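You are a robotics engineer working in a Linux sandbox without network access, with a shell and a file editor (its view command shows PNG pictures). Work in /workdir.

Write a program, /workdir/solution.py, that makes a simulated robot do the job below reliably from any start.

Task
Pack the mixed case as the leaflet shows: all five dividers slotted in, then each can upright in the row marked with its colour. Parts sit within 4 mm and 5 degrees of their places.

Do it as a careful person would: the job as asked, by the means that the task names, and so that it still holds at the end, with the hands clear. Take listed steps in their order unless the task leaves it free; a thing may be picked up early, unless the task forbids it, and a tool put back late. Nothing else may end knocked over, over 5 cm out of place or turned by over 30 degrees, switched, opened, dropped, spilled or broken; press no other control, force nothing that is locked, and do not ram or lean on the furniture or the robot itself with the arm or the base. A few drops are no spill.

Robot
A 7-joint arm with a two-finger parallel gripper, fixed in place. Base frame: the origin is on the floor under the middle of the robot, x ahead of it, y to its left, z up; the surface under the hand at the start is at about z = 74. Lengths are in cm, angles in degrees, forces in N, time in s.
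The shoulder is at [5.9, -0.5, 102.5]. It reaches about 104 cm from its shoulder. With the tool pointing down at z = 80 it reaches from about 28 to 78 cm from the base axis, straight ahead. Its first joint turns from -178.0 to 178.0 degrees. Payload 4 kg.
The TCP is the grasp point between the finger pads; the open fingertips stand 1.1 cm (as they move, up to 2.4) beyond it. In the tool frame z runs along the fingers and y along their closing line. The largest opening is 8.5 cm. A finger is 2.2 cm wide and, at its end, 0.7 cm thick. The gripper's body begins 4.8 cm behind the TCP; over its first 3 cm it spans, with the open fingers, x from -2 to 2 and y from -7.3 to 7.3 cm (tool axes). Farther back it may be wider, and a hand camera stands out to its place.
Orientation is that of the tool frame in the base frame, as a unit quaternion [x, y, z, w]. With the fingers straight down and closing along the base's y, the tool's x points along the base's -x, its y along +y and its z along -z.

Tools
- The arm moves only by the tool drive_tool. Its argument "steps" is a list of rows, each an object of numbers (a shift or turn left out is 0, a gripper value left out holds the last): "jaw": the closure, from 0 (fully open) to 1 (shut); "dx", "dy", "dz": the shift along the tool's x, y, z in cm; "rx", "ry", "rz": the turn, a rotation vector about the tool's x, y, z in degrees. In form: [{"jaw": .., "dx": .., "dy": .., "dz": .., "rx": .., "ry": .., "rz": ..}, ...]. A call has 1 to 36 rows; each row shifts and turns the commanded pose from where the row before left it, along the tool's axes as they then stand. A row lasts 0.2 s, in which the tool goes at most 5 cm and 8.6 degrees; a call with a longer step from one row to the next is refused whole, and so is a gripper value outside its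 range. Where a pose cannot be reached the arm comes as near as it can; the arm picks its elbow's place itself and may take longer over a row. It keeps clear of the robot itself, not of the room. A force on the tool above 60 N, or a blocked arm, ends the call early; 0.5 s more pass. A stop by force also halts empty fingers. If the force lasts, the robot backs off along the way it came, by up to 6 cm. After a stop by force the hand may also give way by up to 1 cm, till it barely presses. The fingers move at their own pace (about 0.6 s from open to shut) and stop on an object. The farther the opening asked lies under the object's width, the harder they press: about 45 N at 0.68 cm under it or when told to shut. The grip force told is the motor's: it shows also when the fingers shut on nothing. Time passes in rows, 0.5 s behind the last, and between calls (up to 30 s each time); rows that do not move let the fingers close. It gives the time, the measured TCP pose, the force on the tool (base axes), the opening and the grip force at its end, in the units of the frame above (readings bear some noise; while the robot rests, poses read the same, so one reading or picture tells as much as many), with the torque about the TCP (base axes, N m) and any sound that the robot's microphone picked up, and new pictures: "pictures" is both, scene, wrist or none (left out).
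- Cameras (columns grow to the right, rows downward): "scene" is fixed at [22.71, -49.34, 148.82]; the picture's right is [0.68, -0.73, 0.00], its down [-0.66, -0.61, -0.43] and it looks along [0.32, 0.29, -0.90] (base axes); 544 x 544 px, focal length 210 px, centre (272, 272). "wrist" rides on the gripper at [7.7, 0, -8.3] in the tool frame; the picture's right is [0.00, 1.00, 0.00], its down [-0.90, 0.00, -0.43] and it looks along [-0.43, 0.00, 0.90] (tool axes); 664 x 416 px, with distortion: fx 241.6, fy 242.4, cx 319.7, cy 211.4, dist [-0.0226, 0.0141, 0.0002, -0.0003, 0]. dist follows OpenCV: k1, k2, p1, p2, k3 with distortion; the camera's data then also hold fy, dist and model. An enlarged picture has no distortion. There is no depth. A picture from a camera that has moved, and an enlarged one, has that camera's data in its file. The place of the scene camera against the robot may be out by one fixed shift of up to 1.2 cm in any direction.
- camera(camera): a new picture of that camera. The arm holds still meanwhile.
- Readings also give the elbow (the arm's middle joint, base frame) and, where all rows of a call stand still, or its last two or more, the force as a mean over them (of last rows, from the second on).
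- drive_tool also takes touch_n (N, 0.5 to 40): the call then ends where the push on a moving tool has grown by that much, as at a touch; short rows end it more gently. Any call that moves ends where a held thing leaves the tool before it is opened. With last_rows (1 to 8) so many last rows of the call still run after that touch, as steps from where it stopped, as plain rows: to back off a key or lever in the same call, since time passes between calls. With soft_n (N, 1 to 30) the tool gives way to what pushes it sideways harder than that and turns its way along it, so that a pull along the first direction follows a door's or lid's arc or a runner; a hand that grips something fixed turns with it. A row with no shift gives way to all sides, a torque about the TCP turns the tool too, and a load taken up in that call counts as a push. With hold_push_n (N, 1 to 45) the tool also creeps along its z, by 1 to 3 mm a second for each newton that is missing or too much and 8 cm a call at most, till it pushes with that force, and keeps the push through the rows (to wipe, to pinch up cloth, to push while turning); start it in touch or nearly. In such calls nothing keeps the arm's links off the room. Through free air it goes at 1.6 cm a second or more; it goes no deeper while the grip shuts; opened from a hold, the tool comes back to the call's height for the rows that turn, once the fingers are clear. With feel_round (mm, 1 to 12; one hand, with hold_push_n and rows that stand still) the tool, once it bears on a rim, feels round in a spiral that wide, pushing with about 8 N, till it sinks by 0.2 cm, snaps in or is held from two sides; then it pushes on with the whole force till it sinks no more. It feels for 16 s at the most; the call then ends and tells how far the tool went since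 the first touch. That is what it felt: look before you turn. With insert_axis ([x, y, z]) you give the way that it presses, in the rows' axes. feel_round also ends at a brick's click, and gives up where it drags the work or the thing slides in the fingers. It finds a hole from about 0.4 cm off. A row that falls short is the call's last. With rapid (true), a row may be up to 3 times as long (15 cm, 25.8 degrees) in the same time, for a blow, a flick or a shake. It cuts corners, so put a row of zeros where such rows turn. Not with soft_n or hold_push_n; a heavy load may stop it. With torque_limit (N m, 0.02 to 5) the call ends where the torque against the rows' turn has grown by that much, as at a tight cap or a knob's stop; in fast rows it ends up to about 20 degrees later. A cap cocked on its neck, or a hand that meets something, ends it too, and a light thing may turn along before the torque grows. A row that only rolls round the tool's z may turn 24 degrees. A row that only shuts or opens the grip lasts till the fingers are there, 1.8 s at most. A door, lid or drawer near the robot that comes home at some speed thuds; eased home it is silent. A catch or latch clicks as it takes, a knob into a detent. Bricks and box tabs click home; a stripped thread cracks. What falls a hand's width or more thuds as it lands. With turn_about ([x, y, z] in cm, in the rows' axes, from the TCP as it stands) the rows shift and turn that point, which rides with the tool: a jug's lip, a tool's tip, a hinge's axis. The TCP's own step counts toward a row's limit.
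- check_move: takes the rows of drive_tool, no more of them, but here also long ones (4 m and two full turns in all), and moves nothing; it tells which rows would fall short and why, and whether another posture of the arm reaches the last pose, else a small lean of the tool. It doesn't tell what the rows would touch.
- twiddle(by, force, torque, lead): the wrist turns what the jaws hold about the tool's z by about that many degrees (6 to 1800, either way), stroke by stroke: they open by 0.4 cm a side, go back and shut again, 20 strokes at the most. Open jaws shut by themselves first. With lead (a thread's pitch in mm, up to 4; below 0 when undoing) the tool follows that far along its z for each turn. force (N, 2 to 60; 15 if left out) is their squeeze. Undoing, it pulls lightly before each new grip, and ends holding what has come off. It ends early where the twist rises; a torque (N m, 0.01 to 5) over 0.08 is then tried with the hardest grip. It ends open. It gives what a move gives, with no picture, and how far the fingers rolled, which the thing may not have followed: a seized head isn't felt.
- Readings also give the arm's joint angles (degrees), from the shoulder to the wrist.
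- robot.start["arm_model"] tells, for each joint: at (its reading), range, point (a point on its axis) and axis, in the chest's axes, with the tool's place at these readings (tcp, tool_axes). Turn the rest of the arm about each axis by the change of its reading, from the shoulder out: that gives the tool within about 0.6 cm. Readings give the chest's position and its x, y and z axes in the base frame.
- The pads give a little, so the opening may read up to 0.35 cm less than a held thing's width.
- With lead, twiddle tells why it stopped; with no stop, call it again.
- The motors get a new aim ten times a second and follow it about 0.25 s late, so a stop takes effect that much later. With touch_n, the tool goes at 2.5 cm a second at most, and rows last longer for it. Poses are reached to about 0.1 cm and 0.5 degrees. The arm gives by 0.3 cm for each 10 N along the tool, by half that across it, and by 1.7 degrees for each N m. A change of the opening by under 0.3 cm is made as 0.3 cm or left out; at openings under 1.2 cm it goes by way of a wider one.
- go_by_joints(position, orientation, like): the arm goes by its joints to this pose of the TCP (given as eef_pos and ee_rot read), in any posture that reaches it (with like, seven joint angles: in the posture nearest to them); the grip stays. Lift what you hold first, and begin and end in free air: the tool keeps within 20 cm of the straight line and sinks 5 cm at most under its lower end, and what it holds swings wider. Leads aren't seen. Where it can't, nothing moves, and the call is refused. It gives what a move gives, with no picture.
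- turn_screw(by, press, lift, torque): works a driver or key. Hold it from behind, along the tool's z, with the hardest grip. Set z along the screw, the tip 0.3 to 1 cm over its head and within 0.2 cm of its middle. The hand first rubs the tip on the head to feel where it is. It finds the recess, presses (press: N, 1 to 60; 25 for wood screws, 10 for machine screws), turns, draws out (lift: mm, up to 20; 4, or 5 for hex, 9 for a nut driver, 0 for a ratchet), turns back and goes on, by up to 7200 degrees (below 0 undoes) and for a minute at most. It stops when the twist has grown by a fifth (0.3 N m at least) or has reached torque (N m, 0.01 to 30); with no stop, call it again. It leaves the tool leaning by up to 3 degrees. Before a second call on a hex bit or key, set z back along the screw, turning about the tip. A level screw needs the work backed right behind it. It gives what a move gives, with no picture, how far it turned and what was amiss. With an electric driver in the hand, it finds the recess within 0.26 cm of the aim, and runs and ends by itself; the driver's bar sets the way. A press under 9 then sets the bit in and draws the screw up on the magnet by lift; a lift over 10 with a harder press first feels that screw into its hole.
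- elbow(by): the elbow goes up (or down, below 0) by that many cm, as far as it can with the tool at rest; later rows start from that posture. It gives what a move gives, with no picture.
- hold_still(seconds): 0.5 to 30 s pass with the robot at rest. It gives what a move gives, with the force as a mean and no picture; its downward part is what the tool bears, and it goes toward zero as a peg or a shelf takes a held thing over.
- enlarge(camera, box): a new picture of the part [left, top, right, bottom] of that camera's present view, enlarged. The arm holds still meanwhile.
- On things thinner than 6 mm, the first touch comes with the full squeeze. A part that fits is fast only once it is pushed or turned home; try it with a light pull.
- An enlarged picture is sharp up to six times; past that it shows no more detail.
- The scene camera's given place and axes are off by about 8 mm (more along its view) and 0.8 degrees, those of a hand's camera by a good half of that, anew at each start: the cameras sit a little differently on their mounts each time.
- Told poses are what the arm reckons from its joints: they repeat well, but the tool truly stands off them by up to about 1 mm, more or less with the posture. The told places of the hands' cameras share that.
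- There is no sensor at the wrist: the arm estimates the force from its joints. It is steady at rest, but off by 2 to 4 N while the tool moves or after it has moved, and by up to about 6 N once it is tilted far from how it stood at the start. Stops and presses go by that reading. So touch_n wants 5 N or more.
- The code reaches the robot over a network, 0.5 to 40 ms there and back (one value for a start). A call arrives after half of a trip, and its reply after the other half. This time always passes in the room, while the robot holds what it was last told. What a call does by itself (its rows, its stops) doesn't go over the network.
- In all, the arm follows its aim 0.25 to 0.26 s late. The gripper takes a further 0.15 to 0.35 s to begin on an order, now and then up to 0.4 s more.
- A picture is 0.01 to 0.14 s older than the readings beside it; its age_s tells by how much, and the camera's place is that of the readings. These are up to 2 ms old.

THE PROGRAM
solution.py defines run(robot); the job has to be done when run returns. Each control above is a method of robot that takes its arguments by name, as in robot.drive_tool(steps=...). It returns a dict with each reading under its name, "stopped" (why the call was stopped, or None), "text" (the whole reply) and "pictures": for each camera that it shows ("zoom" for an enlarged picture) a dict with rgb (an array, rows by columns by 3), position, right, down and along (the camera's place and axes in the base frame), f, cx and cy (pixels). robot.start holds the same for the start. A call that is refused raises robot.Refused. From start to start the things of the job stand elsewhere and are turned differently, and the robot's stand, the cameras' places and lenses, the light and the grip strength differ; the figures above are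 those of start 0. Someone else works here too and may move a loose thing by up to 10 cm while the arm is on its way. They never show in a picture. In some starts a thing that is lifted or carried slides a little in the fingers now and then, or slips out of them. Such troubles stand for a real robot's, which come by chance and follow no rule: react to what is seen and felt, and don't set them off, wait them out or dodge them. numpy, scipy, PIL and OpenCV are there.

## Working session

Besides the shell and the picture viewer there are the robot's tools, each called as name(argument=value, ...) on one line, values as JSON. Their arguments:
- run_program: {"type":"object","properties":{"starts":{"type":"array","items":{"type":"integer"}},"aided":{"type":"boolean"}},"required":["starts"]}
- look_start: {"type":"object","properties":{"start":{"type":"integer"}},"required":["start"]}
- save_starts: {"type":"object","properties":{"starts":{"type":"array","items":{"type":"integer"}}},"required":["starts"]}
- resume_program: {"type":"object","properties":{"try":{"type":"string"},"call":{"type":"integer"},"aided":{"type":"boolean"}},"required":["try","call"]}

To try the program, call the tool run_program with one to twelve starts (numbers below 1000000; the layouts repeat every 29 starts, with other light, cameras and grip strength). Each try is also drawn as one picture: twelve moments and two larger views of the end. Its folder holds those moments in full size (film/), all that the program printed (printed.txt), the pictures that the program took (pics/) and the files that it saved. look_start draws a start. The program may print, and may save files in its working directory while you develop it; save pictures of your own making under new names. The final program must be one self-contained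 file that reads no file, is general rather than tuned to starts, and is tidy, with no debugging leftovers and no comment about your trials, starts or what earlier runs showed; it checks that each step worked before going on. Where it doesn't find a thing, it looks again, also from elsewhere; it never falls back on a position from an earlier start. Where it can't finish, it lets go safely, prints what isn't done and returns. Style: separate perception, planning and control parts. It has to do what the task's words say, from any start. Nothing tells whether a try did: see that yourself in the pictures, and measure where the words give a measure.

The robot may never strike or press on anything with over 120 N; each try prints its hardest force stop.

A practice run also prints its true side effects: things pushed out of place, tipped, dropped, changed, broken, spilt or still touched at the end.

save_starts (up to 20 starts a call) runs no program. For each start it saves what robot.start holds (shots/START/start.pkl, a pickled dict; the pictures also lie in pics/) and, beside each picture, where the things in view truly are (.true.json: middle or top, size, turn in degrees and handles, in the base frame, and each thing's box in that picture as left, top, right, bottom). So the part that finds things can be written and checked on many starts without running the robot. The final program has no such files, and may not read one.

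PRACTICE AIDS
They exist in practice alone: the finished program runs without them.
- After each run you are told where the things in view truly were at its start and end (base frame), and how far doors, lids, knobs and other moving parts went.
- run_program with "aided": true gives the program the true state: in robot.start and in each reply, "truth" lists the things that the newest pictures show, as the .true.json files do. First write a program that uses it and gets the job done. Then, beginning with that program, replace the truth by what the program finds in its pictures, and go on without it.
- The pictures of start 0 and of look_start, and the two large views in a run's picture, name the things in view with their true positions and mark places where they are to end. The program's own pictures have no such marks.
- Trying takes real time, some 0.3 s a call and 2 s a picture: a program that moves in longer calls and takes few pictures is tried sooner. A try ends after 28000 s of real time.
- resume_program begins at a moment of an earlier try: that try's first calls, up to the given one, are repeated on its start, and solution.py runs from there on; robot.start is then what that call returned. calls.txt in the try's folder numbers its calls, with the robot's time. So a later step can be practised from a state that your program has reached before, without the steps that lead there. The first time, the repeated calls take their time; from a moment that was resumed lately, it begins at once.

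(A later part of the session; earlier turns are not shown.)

View /tmp/m.png

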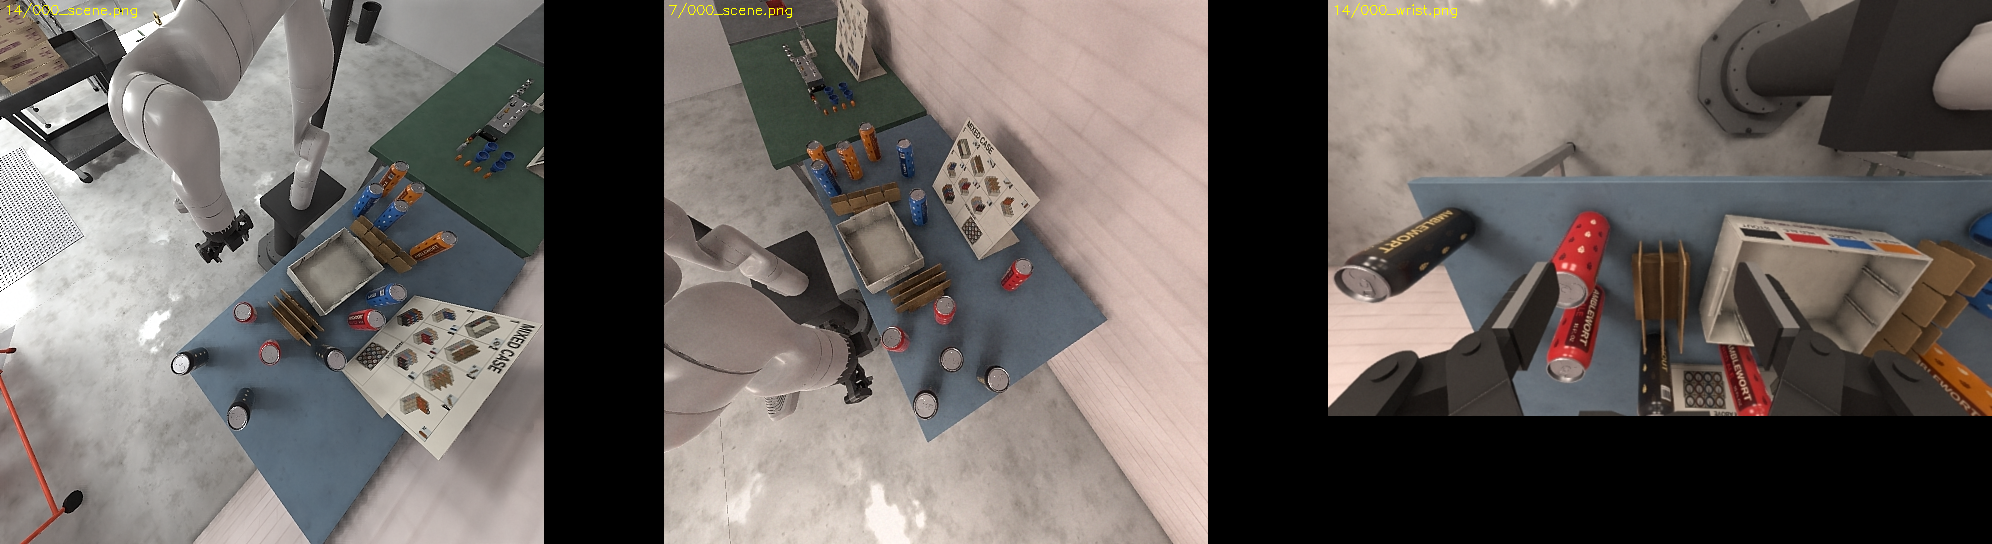

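```bash
cd /workdir; ls -la . src dev runs; wc -l src/*; cat src/00_geometry.py
```

```text
.:
total 44
drwxr-xr-x  8 agent agent 4096 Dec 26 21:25 .
drwxr-xr-x 22 root  root  4096 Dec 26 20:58 ..
drwxr-xr-x  2 agent agent 4096 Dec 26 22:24 dev
drwxr-xr-x  2 agent agent 4096 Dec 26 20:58 pics
drwxr-xr-x 23 agent agent 4096 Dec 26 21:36 runs
drwxr-xr-x 22 agent agent 4096 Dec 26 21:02 shots
-rw-r--r--  1 agent agent 8380 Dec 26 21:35 solution.py
drwxr-xr-x  2 agent agent 4096 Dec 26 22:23 src
drwxr-xr-x  3 agent agent 4096 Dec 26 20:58 start0

dev:
total 144
drwxr-xr-x 2 agent agent  4096 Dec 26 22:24 .
drwxr-xr-x 8 agent agent  4096 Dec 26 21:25 ..
-rw-r--r-- 1 agent agent  8380 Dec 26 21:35 aided1.py
-rw-r--r-- 1 agent agent  3950 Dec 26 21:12 ba.py
-rw-r--r-- 1 agent agent   649 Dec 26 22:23 build.py
-rw-r--r-- 1 agent agent  3173 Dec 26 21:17 collect.py
-rw-r--r-- 1 agent agent  1480 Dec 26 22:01 data.py
-rw-r--r-- 1 agent agent  2456 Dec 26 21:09 explib.py
-rw-r--r-- 1 agent agent  1187 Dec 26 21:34 inhand.py
-rw-r--r-- 1 agent agent  1707 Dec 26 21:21 leaf.py
-rw-r--r-- 1 agent agent 52741 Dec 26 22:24 lib.py
-rw-r--r-- 1 agent agent   741 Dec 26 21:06 mont.py
-rw-r--r-- 1 agent agent   741 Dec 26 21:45 moves.py
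-rw-r--r-- 1 agent agent  1538 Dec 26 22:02 t1.py
-rw-r--r-- 1 agent agent   571 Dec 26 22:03 t2.py
-rw-r--r-- 1 agent agent  2140 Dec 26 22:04 t3.py
-rw-r--r-- 1 agent agent   407 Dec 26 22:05 t4.py
-rw-r--r-- 1 agent agent   899 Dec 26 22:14 t5.py
-rw-r--r-- 1 agent agent   913 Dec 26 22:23 t_cal.py
-rw-r--r-- 1 agent agent   982 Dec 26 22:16 t_div.py
-rw-r--r-- 1 agent agent  1100 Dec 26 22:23 t_lid.py
-rw-r--r-- 1 agent agent  1208 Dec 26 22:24 t_track.py

runs:
total 92
drwxr-xr-x 23 agent agent 4096 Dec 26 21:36 .
drwxr-xr-x  8 agent agent 4096 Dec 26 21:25 ..
drwxr-xr-x  3 agent agent 4096 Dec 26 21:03 002_start1
drwxr-xr-x  4 agent agent 4096 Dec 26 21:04 003_start0
drwxr-xr-x  4 agent agent 4096 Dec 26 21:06 004_start0
drwxr-xr-x  4 agent agent 4096 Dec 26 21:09 005_start0
drwxr-xr-x  4 agent agent 4096 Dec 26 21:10 006_start0
drwxr-xr-x  4 agent agent 4096 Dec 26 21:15 007_start0
drwxr-xr-x  4 agent agent 4096 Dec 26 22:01 008_start1
drwxr-xr-x  4 agent agent 4096 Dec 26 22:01 008_start11
drwxr-xr-x  4 agent agent 4096 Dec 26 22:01 008_start14
drwxr-xr-x  4 agent agent 4096 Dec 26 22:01 008_start16
drwxr-xr-x  4 agent agent 4096 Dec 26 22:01 008_start5
drwxr-xr-x  4 agent agent 4096 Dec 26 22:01 008_start8
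drwxr-xr-x  4 agent agent 4096 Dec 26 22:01 009_start3
drwxr-xr-x  4 agent agent 4096 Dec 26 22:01 010_start10
drwxr-xr-x  4 agent agent 4096 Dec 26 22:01 010_start12
drwxr-xr-x  4 agent agent 4096 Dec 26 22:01 010_start13
drwxr-xr-x  4 agent agent 4096 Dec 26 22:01 010_start2
drwxr-xr-x  4 agent agent 4096 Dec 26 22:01 010_start4
drwxr-xr-x  4 agent agent 4096 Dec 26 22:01 010_start6
drwxr-xr-x  4 agent agent 4096 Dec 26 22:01 010_start7
drwxr-xr-x  4 agent agent 4096 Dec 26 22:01 010_start9

src:
total 68
drwxr-xr-x 2 agent agent  4096 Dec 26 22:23 .
drwxr-xr-x 8 agent agent  4096 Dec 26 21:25 ..
-rw-r--r-- 1 agent agent  6727 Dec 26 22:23 00_geometry.py
-rw-r--r-- 1 agent agent 23860 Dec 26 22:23 10_perception.py
-rw-r--r-- 1 agent agent 17698 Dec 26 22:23 20_planning.py
-rw-r--r-- 1 agent agent  4378 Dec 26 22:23 30_control.py
  205 src/00_geometry.py
  462 src/10_perception.py
  367 src/20_planning.py
   94 src/30_control.py
 1128 total
"""Pack a mixed case: two long dividers, three short ones, then the cans row by row.

The file has five parts: geometry (frames, solids, the things of the job), perception
(pictures to poses), planning (grips and paths), control (the arm) and the job itself.
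Lengths are in cm and angles in degrees, in the robot's base frame.
"""
import functools
import itertools
import math

import cv2
import numpy as np
from scipy import ndimage, optimize, spatial
from scipy.spatial.transform import Rotation

# =============================================================================
# Geometry
# =============================================================================

X, Y, UP = np.eye(3)
TABLE = 74.0

CASE_HALF = np.array([14.6, 11.0])
CASE_HEIGHT, CASE_WALL, CASE_FLOOR = 7.8, 0.3, 0.4
RIM = TABLE + CASE_HEIGHT
PITCH = 7.2
ROWS = PITCH * np.array([-1.5, -0.5, 0.5, 1.5])
COLUMNS = PITCH * np.array([-1.0, 0.0, 1.0])

DIVIDER_LENGTH = {"long": 28.3, "short": 21.1}
DIVIDER_HEIGHT, DIVIDER_THICKNESS = 7.0, 0.3
# Places in the case in the leaflet's order: kind, x, y and turn in the case's frame.
DIVIDER_PLACES = [("long", 0.0, -3.6, 0), ("long", 0.0, 3.6, 0), ("short", 0.0, 0.0, 90),
                  ("short", -7.2, 0.0, 90), ("short", 7.2, 0.0, 90)]
SEATED_TOP = TABLE + CASE_FLOOR + DIVIDER_HEIGHT
RACKED_TOP = TABLE + 7.8
RACK_SPACING, RACK_LENGTH, RACK_HEIGHT = 3.4, 14.0, 2.6

CAN_RADIUS, CAN_HEIGHT, LID_RADIUS, NECK_HEIGHT = 3.3, 15.7, 2.7, 1.5
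LID = TABLE + CAN_HEIGHT
COLOURS = ["orange", "blue", "red", "black"]

LEAFLET_HALF, LEAFLET_LEAN = np.array([21.0, 14.85]), 30.0

SHOULDER = np.array([6.0, 0.0, 102.5])
UPPER_ARM, FOREARM, WRIST_TO_TCP = 42.1, 31.4, 30.95
WRIST_RANGE = (25.0, 72.3)
MAX_OPENING = 8.5
CAMERA_IN_TOOL, CAMERA_PITCH = np.array([7.7, 0.0, -8.3]), 25.5


def heading(angle):
    return np.array([math.cos(math.radians(angle)), math.sin(math.radians(angle)), 0.0])


def angle_of(vector):
    return math.degrees(math.atan2(vector[1], vector[0]))


def azimuth(point):
    """The direction of a point as seen from the shoulder."""
    return angle_of(point - SHOULDER)


def wrap(angle, period=360):
    return (angle + period / 2) % period - period / 2


def turn(vector):
    """The rotation matrix of a rotation vector in degrees."""
    return Rotation.from_rotvec(vector, degrees=True).as_matrix()


def norm(vectors):
    return np.linalg.norm(vectors, axis=-1)


def gap(a, b):
    """The level distance between points."""
    return norm(np.asarray(a)[..., :2] - np.asarray(b)[..., :2])


def circle(radius, count, z=0.0):
    angles = np.arange(count) * 2 * np.pi / count
    return np.column_stack([radius * np.cos(angles), radius * np.sin(angles), np.full(count, z)])


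def lattice(*axes):
    return np.stack(np.meshgrid(*axes, indexing="ij"), -1).reshape(-1, len(axes)).astype(float)


class Pose:
    """A rigid frame: its origin p and the matrix R of its axes."""

    def __init__(self, p=(0, 0, 0), R=np.eye(3)):
        self.p, self.R = np.array(p, float), np.array(R, float)

    def __matmul__(self, other):
        return Pose(self.p + self.R @ other.p, self.R @ other.R)

    def inverse(self):
        return Pose(-self.p @ self.R, self.R.T)

    def place(self, points):
        return self.p + np.asarray(points) @ self.R.T

    def local(self, points):
        return (np.asarray(points) - self.p) @ self.R

    def shifted(self, shift):
        return Pose(self.p + shift, self.R)

    def at_height(self, z):
        return Pose([self.p[0], self.p[1], z], self.R)

    @property
    def yaw(self):
        return angle_of(self.R[:, 0])


def angle_between(a, b):
    return math.degrees(math.acos(np.clip((np.trace(a.R.T @ b.R) - 1) / 2, -1, 1)))


def level(x, y, z, yaw=0.0):
    return Pose([x, y, z], turn(yaw * UP))


def tool_down(point, yaw, tilt=0.0):
    """The tool pointing down with its camera towards yaw, the fingers swung that way by tilt."""
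    axes = np.column_stack([heading(yaw), heading(yaw - 90), -UP])
    return Pose(point, axes @ turn(tilt * Y))


def over_case(case, point, margin=0.0):
    return bool((np.abs(case.local(point)[:2]) < CASE_HALF + margin).all())


class Box:
    def __init__(self, pose, half):
        self.pose, self.half = pose, np.array(half, float)
        self.outline = lattice([-1, 1], [-1, 1], [-1, 1]) * self.half

    def distance(self, points):
        beyond = np.abs(self.pose.local(points)) - self.half
        return norm(np.maximum(beyond, 0)) + np.minimum(beyond.max(-1), 0)


class Can:
    """A can; its frame lies in the middle of the lid, with z pointing out of it."""

    outline = np.vstack([circle(LID_RADIUS, 16)] + [
        circle(CAN_RADIUS, 16, z) for z in np.linspace(-NECK_HEIGHT, -CAN_HEIGHT, 5)])

    def __init__(self, colour, pose):
        self.colour, self.pose, self.name = colour, pose, f"{colour} can"

    def at(self, pose):
        return Can(self.colour, pose)

    @property
    def middle(self):
        return self.pose.place(-CAN_HEIGHT / 2 * UP)

    @property
    def standing(self):
        return self.pose.R[2, 2] > 0.999 and self.pose.p[2] < LID + 1

    def distance(self, points):
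        local = self.pose.local(points)
        radius = np.interp(local[..., 2], [-NECK_HEIGHT, 0], [CAN_RADIUS, LID_RADIUS])
        side = norm(local[..., :2]) - radius
        end = np.abs(local[..., 2] + CAN_HEIGHT / 2) - CAN_HEIGHT / 2
        return np.where((side > 0) & (end > 0), np.hypot(side, end), np.maximum(side, end))


class Divider(Box):
    """A divider; its frame lies in its middle, with x along it and z towards its top edge."""

    def __init__(self, kind, pose):
        super().__init__(pose, [DIVIDER_LENGTH[kind] / 2, DIVIDER_THICKNESS / 2, DIVIDER_HEIGHT / 2])
        self.kind, self.name, self.middle = kind, f"{kind} divider", pose.p
        self.outline = lattice(np.linspace(-1, 1, 15), [0], [-1, 0, 1]) * self.half

    def at(self, pose):
        return Divider(self.kind, pose)

    @property
    def standing(self):
        return self.pose.R[2, 2] > 0.99999


def fingertip(width):
    """How far the fingertips stand beyond the TCP at an opening."""
    return math.sqrt(5.75 ** 2 - (width / 2 - 0.55) ** 2) - 3.3


def finger_links(width):
    """The corners of the links of the finger on the +y side, in the tool frame."""
    tip, pad = fingertip(width), width / 2
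    stations = [(1.1, pad, pad + 0.7, tip), (1.1, pad, pad + 1.35, tip - 0.7),
                (1.1, pad, pad + 1.35, tip - 3.7), (1.5, pad, pad + 3.2, tip - 4.3),
                (1.5, 2.0, 6.25 + 0.09 * width, -6.3 - 0.3 * width)]
    sections = [lattice([-x, x], [inner, outer], [z]) for x, inner, outer, z in stations]
    return list(zip(sections, sections[1:]))
```

```bash
cd /workdir; cat src/10_perception.py
```

```text
# =============================================================================
# Perception
# =============================================================================

class Camera:
    """What is learnt about the wrist camera: the error of its mount and its colour cast."""

    def __init__(self):
        self.mount = np.zeros(6)
        self.gains = np.ones(3, np.float32)


class View:
    """One picture of the wrist camera, with the parts that the hand hides blanked out."""

    def __init__(self, picture, camera, tool, width, held=None):
        self.camera = camera
        self.rgb = np.asarray(picture["rgb"], np.float32)
        u, _, v = np.linalg.svd(np.column_stack([picture[k] for k in ("right", "down", "along")]))
        self.told = Pose(picture["position"], u @ v)
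        self.focal = np.array([picture["f"], picture.get("fy", picture["f"])])
        self.centre = np.array([picture["cx"], picture["cy"]]) - 0.5
        self.dist = np.array(picture.get("dist", np.zeros(5)), float)
        self.layers = {}
        hidden = self.silhouette(tool.place(lattice([-2.5, 2.5], [-3, 3], [-4.8, -7])))
        for link, side in itertools.product(finger_links(width), (-1, 1)):
            hidden |= self.silhouette(tool.place(np.vstack(link) * [1, side, 1]))
        if held is not None:
            hidden |= self.silhouette(held)
        self.rgb[cv2.dilate(hidden, np.ones((21, 21), np.uint8)) > 0] = np.nan

    def pose(self, mount=None):
        mount = self.camera.mount if mount is None else mount
        return self.told @ Pose(mount[:3], turn(mount[3:]))

    def project(self, points):
        """Pixels of points; those outside the lens's field come out far off the picture."""
        local = self.pose().local(points)
        depth = np.maximum(local[..., 2], 1e-3)
        a, b = local[..., 0] / depth, local[..., 1] / depth
        r2 = a * a + b * b
        k1, k2, p1, p2 = self.dist[:4]
        bounded = np.minimum(r2, 3.0)
        gain = 1 + k1 * bounded + k2 * bounded ** 2
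        pixels = np.stack([a * gain + 2 * p1 * a * b + p2 * (bounded + 2 * a * a),
                           b * gain + p1 * (bounded + 2 * b * b) + 2 * p2 * a * b], -1)
        return np.clip(pixels * self.focal + self.centre, -8000, 8000).astype(np.float32)

    def silhouette(self, points):
        mask = np.zeros(self.rgb.shape[:2], np.uint8)
        points = points[self.pose().local(points)[:, 2] > 0.5]
        if len(points) > 2:
            cv2.fillConvexPoly(mask, cv2.convexHull(self.project(points).round().astype(np.int32)), 1)
        return mask

    def lookup(self, image, points):
        """The values of an image of this view at points in space; NaN where they are not seen."""
        pixels = self.project(points).reshape(-1, 2)
        count = len(pixels)
        pixels = np.resize(pixels, (count // 1024 + 1, 1024, 2))
        values = cv2.remap(image, pixels, None, cv2.INTER_LINEAR, borderValue=(np.nan,) * 4)
        return values.reshape(-1, *image.shape[2:])[:count].reshape(points.shape[:-1] + image.shape[2:])

    def colours(self, points):
        return self.lookup(self.rgb, points) * self.camera.gains

    def shows(self, material, points):
        """How much the picture looks like a material at the points, from 0 to 1."""
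        if not self.layers:
            self.layers = materials(cv2.GaussianBlur(self.rgb, (3, 3), 0.7) * self.camera.gains)
        return self.lookup(self.layers[material], points)

    def sees_past(self, points, things):
        """Which points are not behind one of the things."""
        eye = self.pose().p
        rays = points[:, None] + np.linspace(0.02, 0.6, 24)[:, None] * (eye - points)[:, None]
        clear = np.ones(len(points), bool)
        for thing in things:
            clear &= thing.distance(rays).min(1) > 0.3
        return clear

    def reproject(self, points, mount):
        """Where points seen at their heights would lie with another camera mount."""
        rays = self.pose().local(points)
        pose = self.pose(mount)
        rays = rays @ pose.R.T
        return pose.p + rays * ((points[:, 2] - pose.p[2]) / rays[:, 2])[:, None]


def mean_seen(values, axis=0, least=1):
    """The mean of the values that are not NaN; NaN where there are too few."""
    seen = np.isfinite(values)
    count = seen.sum(axis)
    return np.where(count >= least, np.where(seen, values, 0).sum(axis) / np.maximum(count, 1), np.nan)


def ramp(values, low, high):
    return np.clip((values - low) / (high - low), 0, 1)


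def materials(rgb):
    """For each material of the job, how much every pixel of a white-balanced picture looks like it."""
    hue, saturation, value = cv2.split(cv2.cvtColor(np.nan_to_num(rgb), cv2.COLOR_RGB2HSV))

    def tint(middle, spread):
        return ramp(np.abs(wrap(hue - middle)), spread + 6, spread)

    table = tint(214, 10) * ramp(saturation, 0.14, 0.2) * ramp(saturation, 0.48, 0.4)
    light = value / (np.median(value[table > 0.8]) if (table > 0.8).sum() > 2000 else 90)
    layers = {"orange": tint(22, 11) * ramp(saturation, 0.55, 0.66),
              "blue": tint(219, 11) * ramp(saturation, 0.42, 0.54),
              "red": tint(-6, 11) * ramp(saturation, 0.4, 0.54),
              "black": ramp(light, 0.85, 0.6) * ramp(saturation, 0.5, 0.35) * (1 - 0.8 * table),
              "metal": ramp(saturation, 0.22, 0.13) * ramp(light, 0.45, 0.7),
              "card": tint(31, 7) * ramp(saturation, 0.2, 0.3) * ramp(saturation, 0.68, 0.58),
              "table": table}
    return {name: (layer + 0 * rgb[..., 0]).astype(np.float32) for name, layer in layers.items()}


def whiteness(colours):
    """High for white things, low for the bluish table and for brown or coloured things."""
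    return np.minimum(colours[..., 0], 1.6 * colours[..., 2]) + 10


def peak_offsets(response, offsets):
    """The place and height of the peak in each row; the height is 0 for rows not wholly seen."""
    seen = np.isfinite(response).all(1)
    response = np.nan_to_num(response)
    index = response.argmax(1)
    seen &= (index > 0) & (index < len(offsets) - 1)
    index = np.clip(index, 1, len(offsets) - 2)
    left, middle, right = (response[np.arange(len(index)), index + k] for k in (-1, 0, 1))
    fraction = 0.5 * (right - left) / np.maximum(2 * middle - left - right, 1e-9)
    return offsets[index] + np.clip(fraction, -1, 1) * (offsets[1] - offsets[0]), middle * seen


def peaks(scores, spacing, least=0.0):
    """The indices of the local maxima above a least score, best first."""
    found = np.argwhere((scores == ndimage.maximum_filter(scores, spacing)) & (scores > least))
    return found[np.argsort(-scores[tuple(found.T)])]


class Area:
    """A level grid of places to search."""

    def __init__(self, low, high, step):
        self.low, self.step = np.array(low[:2], float), step
        self.xs, self.ys = (np.arange(a, b, step) for a, b in zip(low[:2], high[:2]))
        self.shape = len(self.xs), len(self.ys)

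    @classmethod
    def around(cls, point, reach, step):
        return cls(point[:2] - reach, point[:2] + reach, step)

    def points(self, z):
        return lattice(self.xs, self.ys, [z]).reshape(*self.shape, 3)

    def point(self, index):
        return self.low + self.step * np.array(index)


# ---- The case and the leaflet ------------------------------------------------

def search_white_outline(views, area, points, normals, yaws):
    """The best few level poses of an outline with white inside it, as pairs of score and pose."""
    probes = np.stack([points - 0.2 * normals, points + 0.8 * normals], 1)
    margin = gap(probes, np.zeros(2)).max() + 1
    wide = Area(area.low - margin, area.point(area.shape) + margin, area.step)
    images = [np.log(whiteness(cv2.GaussianBlur(view.rgb, (3, 3), 0.8))) for view in views]
    layers = {z: mean_seen(np.array([view.lookup(image, wide.points(z)) for view, image in zip(views, images)]))
              for z in np.unique(probes[..., 2].round(1))}

    def window(probe):
        i, j = np.round((probe[:2] + margin) / area.step).astype(int)
        return layers[probe[2].round(1)][i:i + area.shape[0], j:j + area.shape[1]]

    scores = np.array([sum(np.nan_to_num(np.clip(window(inner) - window(outer), -0.2, 0.4))
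                           for inner, outer in probes @ turn(yaw * UP).T) for yaw in yaws]) / len(points)
    return [(scores[k, i, j], level(*area.point((i, j)), 0, yaws[k])) for k, i, j in peaks(scores, 7)[:5]]


def rim_outline(step):
    """Points on the outer edge of the case's rim, apart from the handles, and their normals."""
    along = np.arange(-14.0, 14.01, step)
    across = np.array([v for v in np.arange(-10.5, 10.51, step) if abs(v) > 5.7])
    points, normals = [], []
    for side in (-1, 1):
        points += [lattice(along, [side * CASE_HALF[1]], [RIM]), lattice([side * CASE_HALF[0]], across, [RIM])]
        normals += [np.tile(side * Y, (len(along), 1)), np.tile(side * X, (len(across), 1))]
    return np.vstack(points), np.vstack(normals)


def measure_rim(view, case, reach, things):
    """Rim edges near where they are expected: as seen, in the case's frame, their normals, their share."""
    points, normals = rim_outline(0.5)
    wanted = ((case.local(view.pose().p) - points) * normals).sum(1) < 0.3
    wanted &= view.sees_past(case.place(points + 0.4 * normals), things)
    points, normals = points[wanted], normals[wanted]
    offsets = np.arange(-reach - 0.3, reach + 0.3, 0.04)
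    profiles = whiteness(view.colours(case.place(points[:, None] + offsets[:, None] * normals[:, None])))
    slopes = -ndimage.gaussian_filter1d(profiles, 2.0, order=1, mode="nearest") / 0.04
    found, strength = peak_offsets(slopes / profiles.mean(1, keepdims=True), offsets)
    good = strength > 0.5
    seen = case.place(points + found[:, None] * normals)
    return seen[good], points[good], normals[good], np.isfinite(profiles).all(1).sum()


def measure_lids(views, case, cans):
    """The lids of packed cans as seen and in the case's frame, and how many should have been seen."""
    seen, model, visible = [], [], 0
    for view, can in itertools.product(views, cans):
        expected = case.place(can.pose.p)
        if np.isfinite(view.colours(expected + circle(3.3, 12))).all():
            visible += 1
            lid, contrast = centre_lid(view, expected)
            if contrast > 0.25:
                seen.append(lid)
                model.append(can.pose.p)
    return np.reshape(seen, (-1, 3)), np.reshape(model, (-1, 3)), visible


def fit_case(views, case, packed=(), others=(), calibrate=False):
    """Refine the case's pose on its rim and on the lids of its cans, and if asked the camera's mount.

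    The packed cans are given in the case's frame. Gives the pose and the share of the
    visible features that bear it out, which is 0 if these are too few to fix it.
    """
    camera = views[0].camera
    lids, cells, lids_visible = measure_lids(views, case, packed)
    for reach in (1.5, 0.8, 0.4, 0.3) if calibrate else (0.9, 0.3):
        things = [can.at(case @ can.pose) for can in packed] + list(others)
        edges = [measure_rim(view, case, reach, things) for view in views]
        model, normals = (np.vstack([edge[k] for edge in edges]) for k in (1, 2))
        start = np.r_[case.p[:2], case.yaw, camera.mount if calibrate else []]

        def misfit(x):
            pose = level(x[0], x[1], 0, x[2])
            seen = [view.reproject(edge[0], x[3:]) if calibrate else edge[0] for view, edge in zip(views, edges)]
            return np.r_[((pose.local(np.vstack(seen)) - model) * normals).sum(1),
                         0.5 * np.tile((pose.local(lids) - cells)[:, :2].ravel(), 4),
                         0.05 * (x[:3] - start[:3]), 0.05 * x[3:]]

        fit = optimize.least_squares(misfit, start, loss="cauchy", f_scale=reach / 5)
        case = level(fit.x[0], fit.x[1], 0, fit.x[2])
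        if calibrate:
            camera.mount = fit.x[3:]
    on_rim = np.abs(fit.fun[:len(model)]) < 0.12
    on_lids = 10 * (gap(case.local(lids), cells) < 0.45).sum()
    log("  case", case.p[:2], round(case.yaw, 2), "rim", np.abs(normals[on_rim, :2]).sum(0), sum(edge[3] for edge in edges), "lids", on_lids // 10, lids_visible)  # dev
    if np.abs(normals[on_rim, :2]).sum(0).min() + on_lids < 8:
        return case, 0.0
    return case, (on_rim.sum() + on_lids) / (sum(edge[3] for edge in edges) + 10 * lids_visible)


def find_case(views, area, yaws, packed=(), calibrate=False):
    """Search an area for the case and give its pose, or None."""
    camera = views[0].camera
    mount, best = camera.mount, (0.55, None, camera.mount)
    for _, guess in search_white_outline(views, area, *rim_outline(1.75), yaws):
        camera.mount = mount
        pose, share = fit_case(views, guess, packed, calibrate=calibrate)
        if share > best[0]:
            best = share, pose, camera.mount
    camera.mount = best[2]
    return best[1]


def balance_white(views, case):
    """Take the floor of the empty case as neutral."""
    floor = case.place(lattice(np.arange(-8, 9, 2), np.arange(-6, 7, 2), [TABLE + CASE_FLOOR]))
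    white = np.nanmedian([view.lookup(view.rgb, floor) for view in views], (0, 1))
    views[0].camera.gains = (white.mean() / white).astype(np.float32)


def search_leaflet(views, area):
    """The leaflet as a solid, or None."""
    slope = math.cos(math.radians(LEAFLET_LEAN)) * UP + math.sin(math.radians(LEAFLET_LEAN)) * X
    points = [TABLE * UP + y * Y for y in np.linspace(-19, 19, 12)]
    normals = [-slope] * 12
    for side, height in itertools.product((-1, 1), (3, 7, 11, 15, 19)):
        points.append(TABLE * UP + side * LEAFLET_HALF[0] * Y + height * slope)
        normals.append(side * Y)
    found = search_white_outline(views, area, np.array(points), np.array(normals), np.arange(-20, 21, 2))
    if not found or found[0][0] < 0.12:
        return None
    sheet = Pose(TABLE * UP + LEAFLET_HALF[1] * slope, np.column_stack([Y, slope, np.cross(Y, slope)]))
    return Box(found[0][1] @ sheet, [*LEAFLET_HALF + 0.5, 1.0])


# ---- Standing cans -----------------------------------------------------------

def lid_evidence(view, area, z):
    """How much each place of a level area looks like the middle of a lid: a grey disc within rings."""
    points = area.points(z)
    colours = np.log(view.colours(points) + 10)
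    seen = np.isfinite(colours[..., 0]).astype(np.float32)
    du, dv = (np.nan_to_num(ndimage.gaussian_filter(colours, (0.7, 0.7, 0), order=order)) / area.step
              for order in ((1, 0, 0), (0, 1, 0)))
    energy = (du ** 2 + dv ** 2).sum(-1) + 0.15
    reach = round(3.0 / area.step)
    u, v = area.step * np.mgrid[-reach:reach + 1, -reach:reach + 1]
    radius, double = np.hypot(u, v), 2 * np.arctan2(v, u)
    ring, disc = (radius > 2.1) & (radius < 2.95), radius < 1.9

    def gather(image, weights, shape):
        return cv2.filter2D(image, -1, (weights * shape / shape.sum()).astype(np.float32),
                            borderType=cv2.BORDER_CONSTANT)

    roundness = (gather((du ** 2 - dv ** 2).sum(-1) / energy, np.cos(double), ring)
                 + gather(2 * (du * dv).sum(-1) / energy, np.sin(double), ring))
    grey = gather(np.nan_to_num(view.shows("metal", points)), 1, disc)
    return np.where(gather(seen, 1, ring) > 0.9, roundness * grey, np.nan)


def centre_lid(view, point):
    """The middle of the lid near a point, from the bright ring of its rim, and that ring's contrast."""
    spokes = circle(1, 48)
    for reach, step in ((0.6, 0.1), (0.1, 0.025)):
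        shifts = np.arange(-reach, reach + step / 2, step)
        centres = point + lattice(shifts, shifts, [0])
        inner, rim, outer = (np.log(view.colours(centres[:, None] + radius * spokes).min(-1) + 10)
                             for radius in (2.37, 2.62, 2.87))
        contrast = np.nan_to_num(np.clip(rim - inner, -0.3, 0.3) + np.clip(rim - outer, -0.3, 0.3)).mean(1)
        point = centres[contrast.argmax()]
    return point, contrast.max()


def paint_of(views, lid):
    """The colour of the can under a lid, and the share of its shoulder that shows this colour."""
    shares, weights = [], []
    for view in views:
        towards = view.pose().p - lid
        shoulder = np.array([lid + radius * heading(angle_of(towards) + side) - drop * UP
                             for radius, drop in ((3.0, 0.7), (3.15, 1.2)) for side in range(-60, 61, 15)])
        share = np.array([mean_seen(view.shows(colour, shoulder), least=6) for colour in COLOURS])
        shares.append(np.nan_to_num(share))
        weights.append(np.isfinite(share[0]) * np.clip(gap(towards, 0 * UP) / towards[2], 0.05, 0.5) + 1e-6)
    shares = np.average(shares, 0, weights)
    return COLOURS[shares.argmax()], shares.max()


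def find_standing_cans(views, area, case):
    """The cans that stand on the table or in the case within an area; an unsure colour is None."""
    points = area.points(LID + CASE_FLOOR / 2)
    evidence = np.array([lid_evidence(view, area, LID + CASE_FLOOR / 2) for view in views])
    weights = np.isfinite(evidence) * np.array([norm(points - view.pose().p) ** -4 for view in views])
    score = (np.nan_to_num(evidence) * weights).sum(0) / np.maximum(weights.sum(0), 1e-20)
    cans = []
    for i, j in peaks(score, round(8 / area.step), 0.28):
        guess = np.r_[points[i, j, :2], LID + CASE_FLOOR * over_case(case, points[i, j])]
        lid, contrast = centre_lid(views[weights[:, i, j].argmax()], guess)
        colour, share = paint_of([view for view, weight in zip(views, weights[:, i, j]) if weight > 0], lid)
        if score[i, j] + contrast > 0.8 or (share > 0.4 and score[i, j] + contrast + share > 1.05):
            cans.append(Can(colour if share > 0.2 else None, Pose(lid)))
            cans[-1].debug = (score[i, j], contrast, share, (weights[:, i, j] > 0).sum(), guess)  # dev
    return cans


def read_labels(views, case, things):
    """The colour marked on the walls for each row of the case, or None if they are not made out."""
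    votes = np.full((len(views), 2, len(ROWS), len(COLOURS)), np.nan)
    for (k, view), (n, side), (row, u) in itertools.product(enumerate(views), enumerate((-1, 1)), enumerate(ROWS)):
        eye = case.local(view.pose().p)
        if side * eye[1] - CASE_HALF[1] > 0.25 * (eye[2] - RIM):
            patch = case.place(lattice(u + np.arange(-2, 2.1), [side * CASE_HALF[1]], RIM - np.array([1.9, 2.6])))
            patch = patch[view.sees_past(patch, things)]
            votes[k, n, row] = [mean_seen(view.shows(colour, patch), least=4) for colour in COLOURS]
    votes = np.nan_to_num(mean_seen(votes.reshape(-1, len(ROWS), len(COLOURS))))
    rows, colours = optimize.linear_sum_assignment(-votes)
    return [COLOURS[k] for k in colours] if (votes[rows, colours] > 0.45).sum() >= 3 else None


# ---- Standing dividers -------------------------------------------------------

def warmth(colours):
    return np.log((colours[..., 0] + 10) / (colours[..., 2] + 10))


def edge_evidence(left, middle, right):
    """How much three colours in a row look like a divider's top edge: browner or lighter than its sides."""
    lighter = np.log((middle[..., 0] + 10) / (np.maximum(left[..., 0], right[..., 0]) + 10))
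    browner = warmth(middle) - np.maximum(warmth(left), warmth(right))
    brown = ramp(warmth(middle), -0.05, 0.15) * ramp(warmth(middle), 1.0, 0.8)
    return brown * np.tanh(np.maximum(0, np.maximum(lighter / 0.25, browner / 0.3)))


def trace_top_edge(views, line, half_length):
    """Refine a level frame whose x axis lies near a divider's top edge; gives it and the share seen."""
    stations, offsets = np.arange(-half_length, half_length + 0.01, 0.25), np.arange(-1.2, 1.21, 0.04)
    for _ in range(2):
        points = line.place(lattice(stations, offsets, [0])).reshape(len(stations), -1, 3)
        strips = [view.colours(points) for view in views]
        response = mean_seen(np.array([edge_evidence(c[:, :-20], c[:, 10:-10], c[:, 20:]) for c in strips]))
        response = ndimage.gaussian_filter1d(response, 2.5, mode="nearest")
        found, strength = peak_offsets(response, offsets[10:-10])
        fit = optimize.least_squares(lambda x: strength * (x[0] + x[1] * stations - found), [0, 0],
                                     loss="cauchy", f_scale=0.06)
        line = line @ level(0, fit.x[0], 0, math.degrees(math.atan(fit.x[1])))
    close = (strength > 0.2) & (np.abs(fit.x[0] + fit.x[1] * stations - found) < 0.15)
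    return line, close.sum() / max(20, np.isfinite(response).all(1).sum())


def measure_divider(views, line):
    """The standing divider whose top edge lies near a frame's x axis, or None."""
    line, share = trace_top_edge(views, line, 10)
    step = 0.05
    stations = np.arange(-22, 22, step)
    points = line.place(lattice(stations, [-0.6, 0, 0.6], [0])).reshape(-1, 3, 3)
    strips = np.moveaxis([view.colours(points) for view in views], 2, 0)
    covered = np.cumsum(np.nan_to_num(mean_seen(edge_evidence(*strips)) - 0.3)) * step
    left, middle, right = np.clip(warmth(strips), -0.5, 0.6)
    presence = mean_seen(middle - np.minimum(left, right))
    rise = np.nan_to_num(ndimage.gaussian_filter1d(presence, 7, order=1, mode="nearest")) / step
    options = []
    for kind, chamfers in itertools.product(DIVIDER_LENGTH, np.arange(0.2, 1.4, 0.1)):
        span = round((DIVIDER_LENGTH[kind] - chamfers) / step)
        ends = np.sqrt(np.maximum(rise[:-span], 0) * np.maximum(-rise[span:], 0))
        score = ends + 0.15 * (covered[span:] - covered[:-span])
        best = score.argmax()
        options.append((score[best], ends[best], kind, stations[best] + span * step / 2))
    _, sharpness, kind, centre = max(options)
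    if share < 0.6 or sharpness < 0.12:
        return None
    line, _ = trace_top_edge(views, line @ Pose(centre * X), DIVIDER_LENGTH[kind] / 2 - 1)
    divider = Divider(kind, line.shifted(-DIVIDER_HEIGHT / 2 * UP))
    divider.debug = share, sharpness  # dev
    return divider


def is_seated(views, divider):
    """Whether the views show a top edge where that of the divider should be."""
    expected = divider.pose @ Pose(DIVIDER_HEIGHT / 2 * UP)
    line, share = trace_top_edge(views, expected, divider.half[0] - 1.5)
    ends = expected.local(line.place(np.outer([-1, 1], divider.half[0] * X)))
    log("  seated?", ends[:, 1], round(share, 2))  # dev
    return share > 0.55 and np.abs(ends[:, 1]).max() < 0.4


def find_standing_dividers(views, area, yaws):
    """The dividers that stand in their racks within an area."""
    points = area.points(RACKED_TOP)
    mosaic = mean_seen(np.array([view.colours(points) for view in views])).astype(np.float32)
    reach = round(10 / area.step)
    score, direction = np.zeros(area.shape), np.zeros(area.shape)
    for yaw in yaws:
        side = np.round(0.55 * heading(yaw + 90)[:2] / area.step).astype(int)
        evidence = edge_evidence(np.roll(mosaic, side, (0, 1)), mosaic, np.roll(mosaic, -side, (0, 1)))
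        end = np.round(reach * heading(yaw)[1::-1]).astype(int)
        kernel = cv2.line(np.zeros((2 * reach + 1,) * 2, np.float32), reach - end, reach + end, 1)
        total = cv2.filter2D(np.nan_to_num(evidence), -1, kernel / kernel.sum(), borderType=cv2.BORDER_CONSTANT)
        direction[total > score] = yaw
        score = np.maximum(score, total)
    dividers = []
    for i, j in peaks(score, round(2.5 / area.step), 0.22)[:40]:
        if all(divider.distance(points[i, j]) > 1.5 for divider in dividers):
            divider = measure_divider(views, level(*points[i, j], direction[i, j]))
            if divider and all(other.distance(divider.pose.p) > 1.5 for other in dividers):
                divider.debug += (score[i, j],)  # dev
                dividers.append(divider)
    return dividers
```

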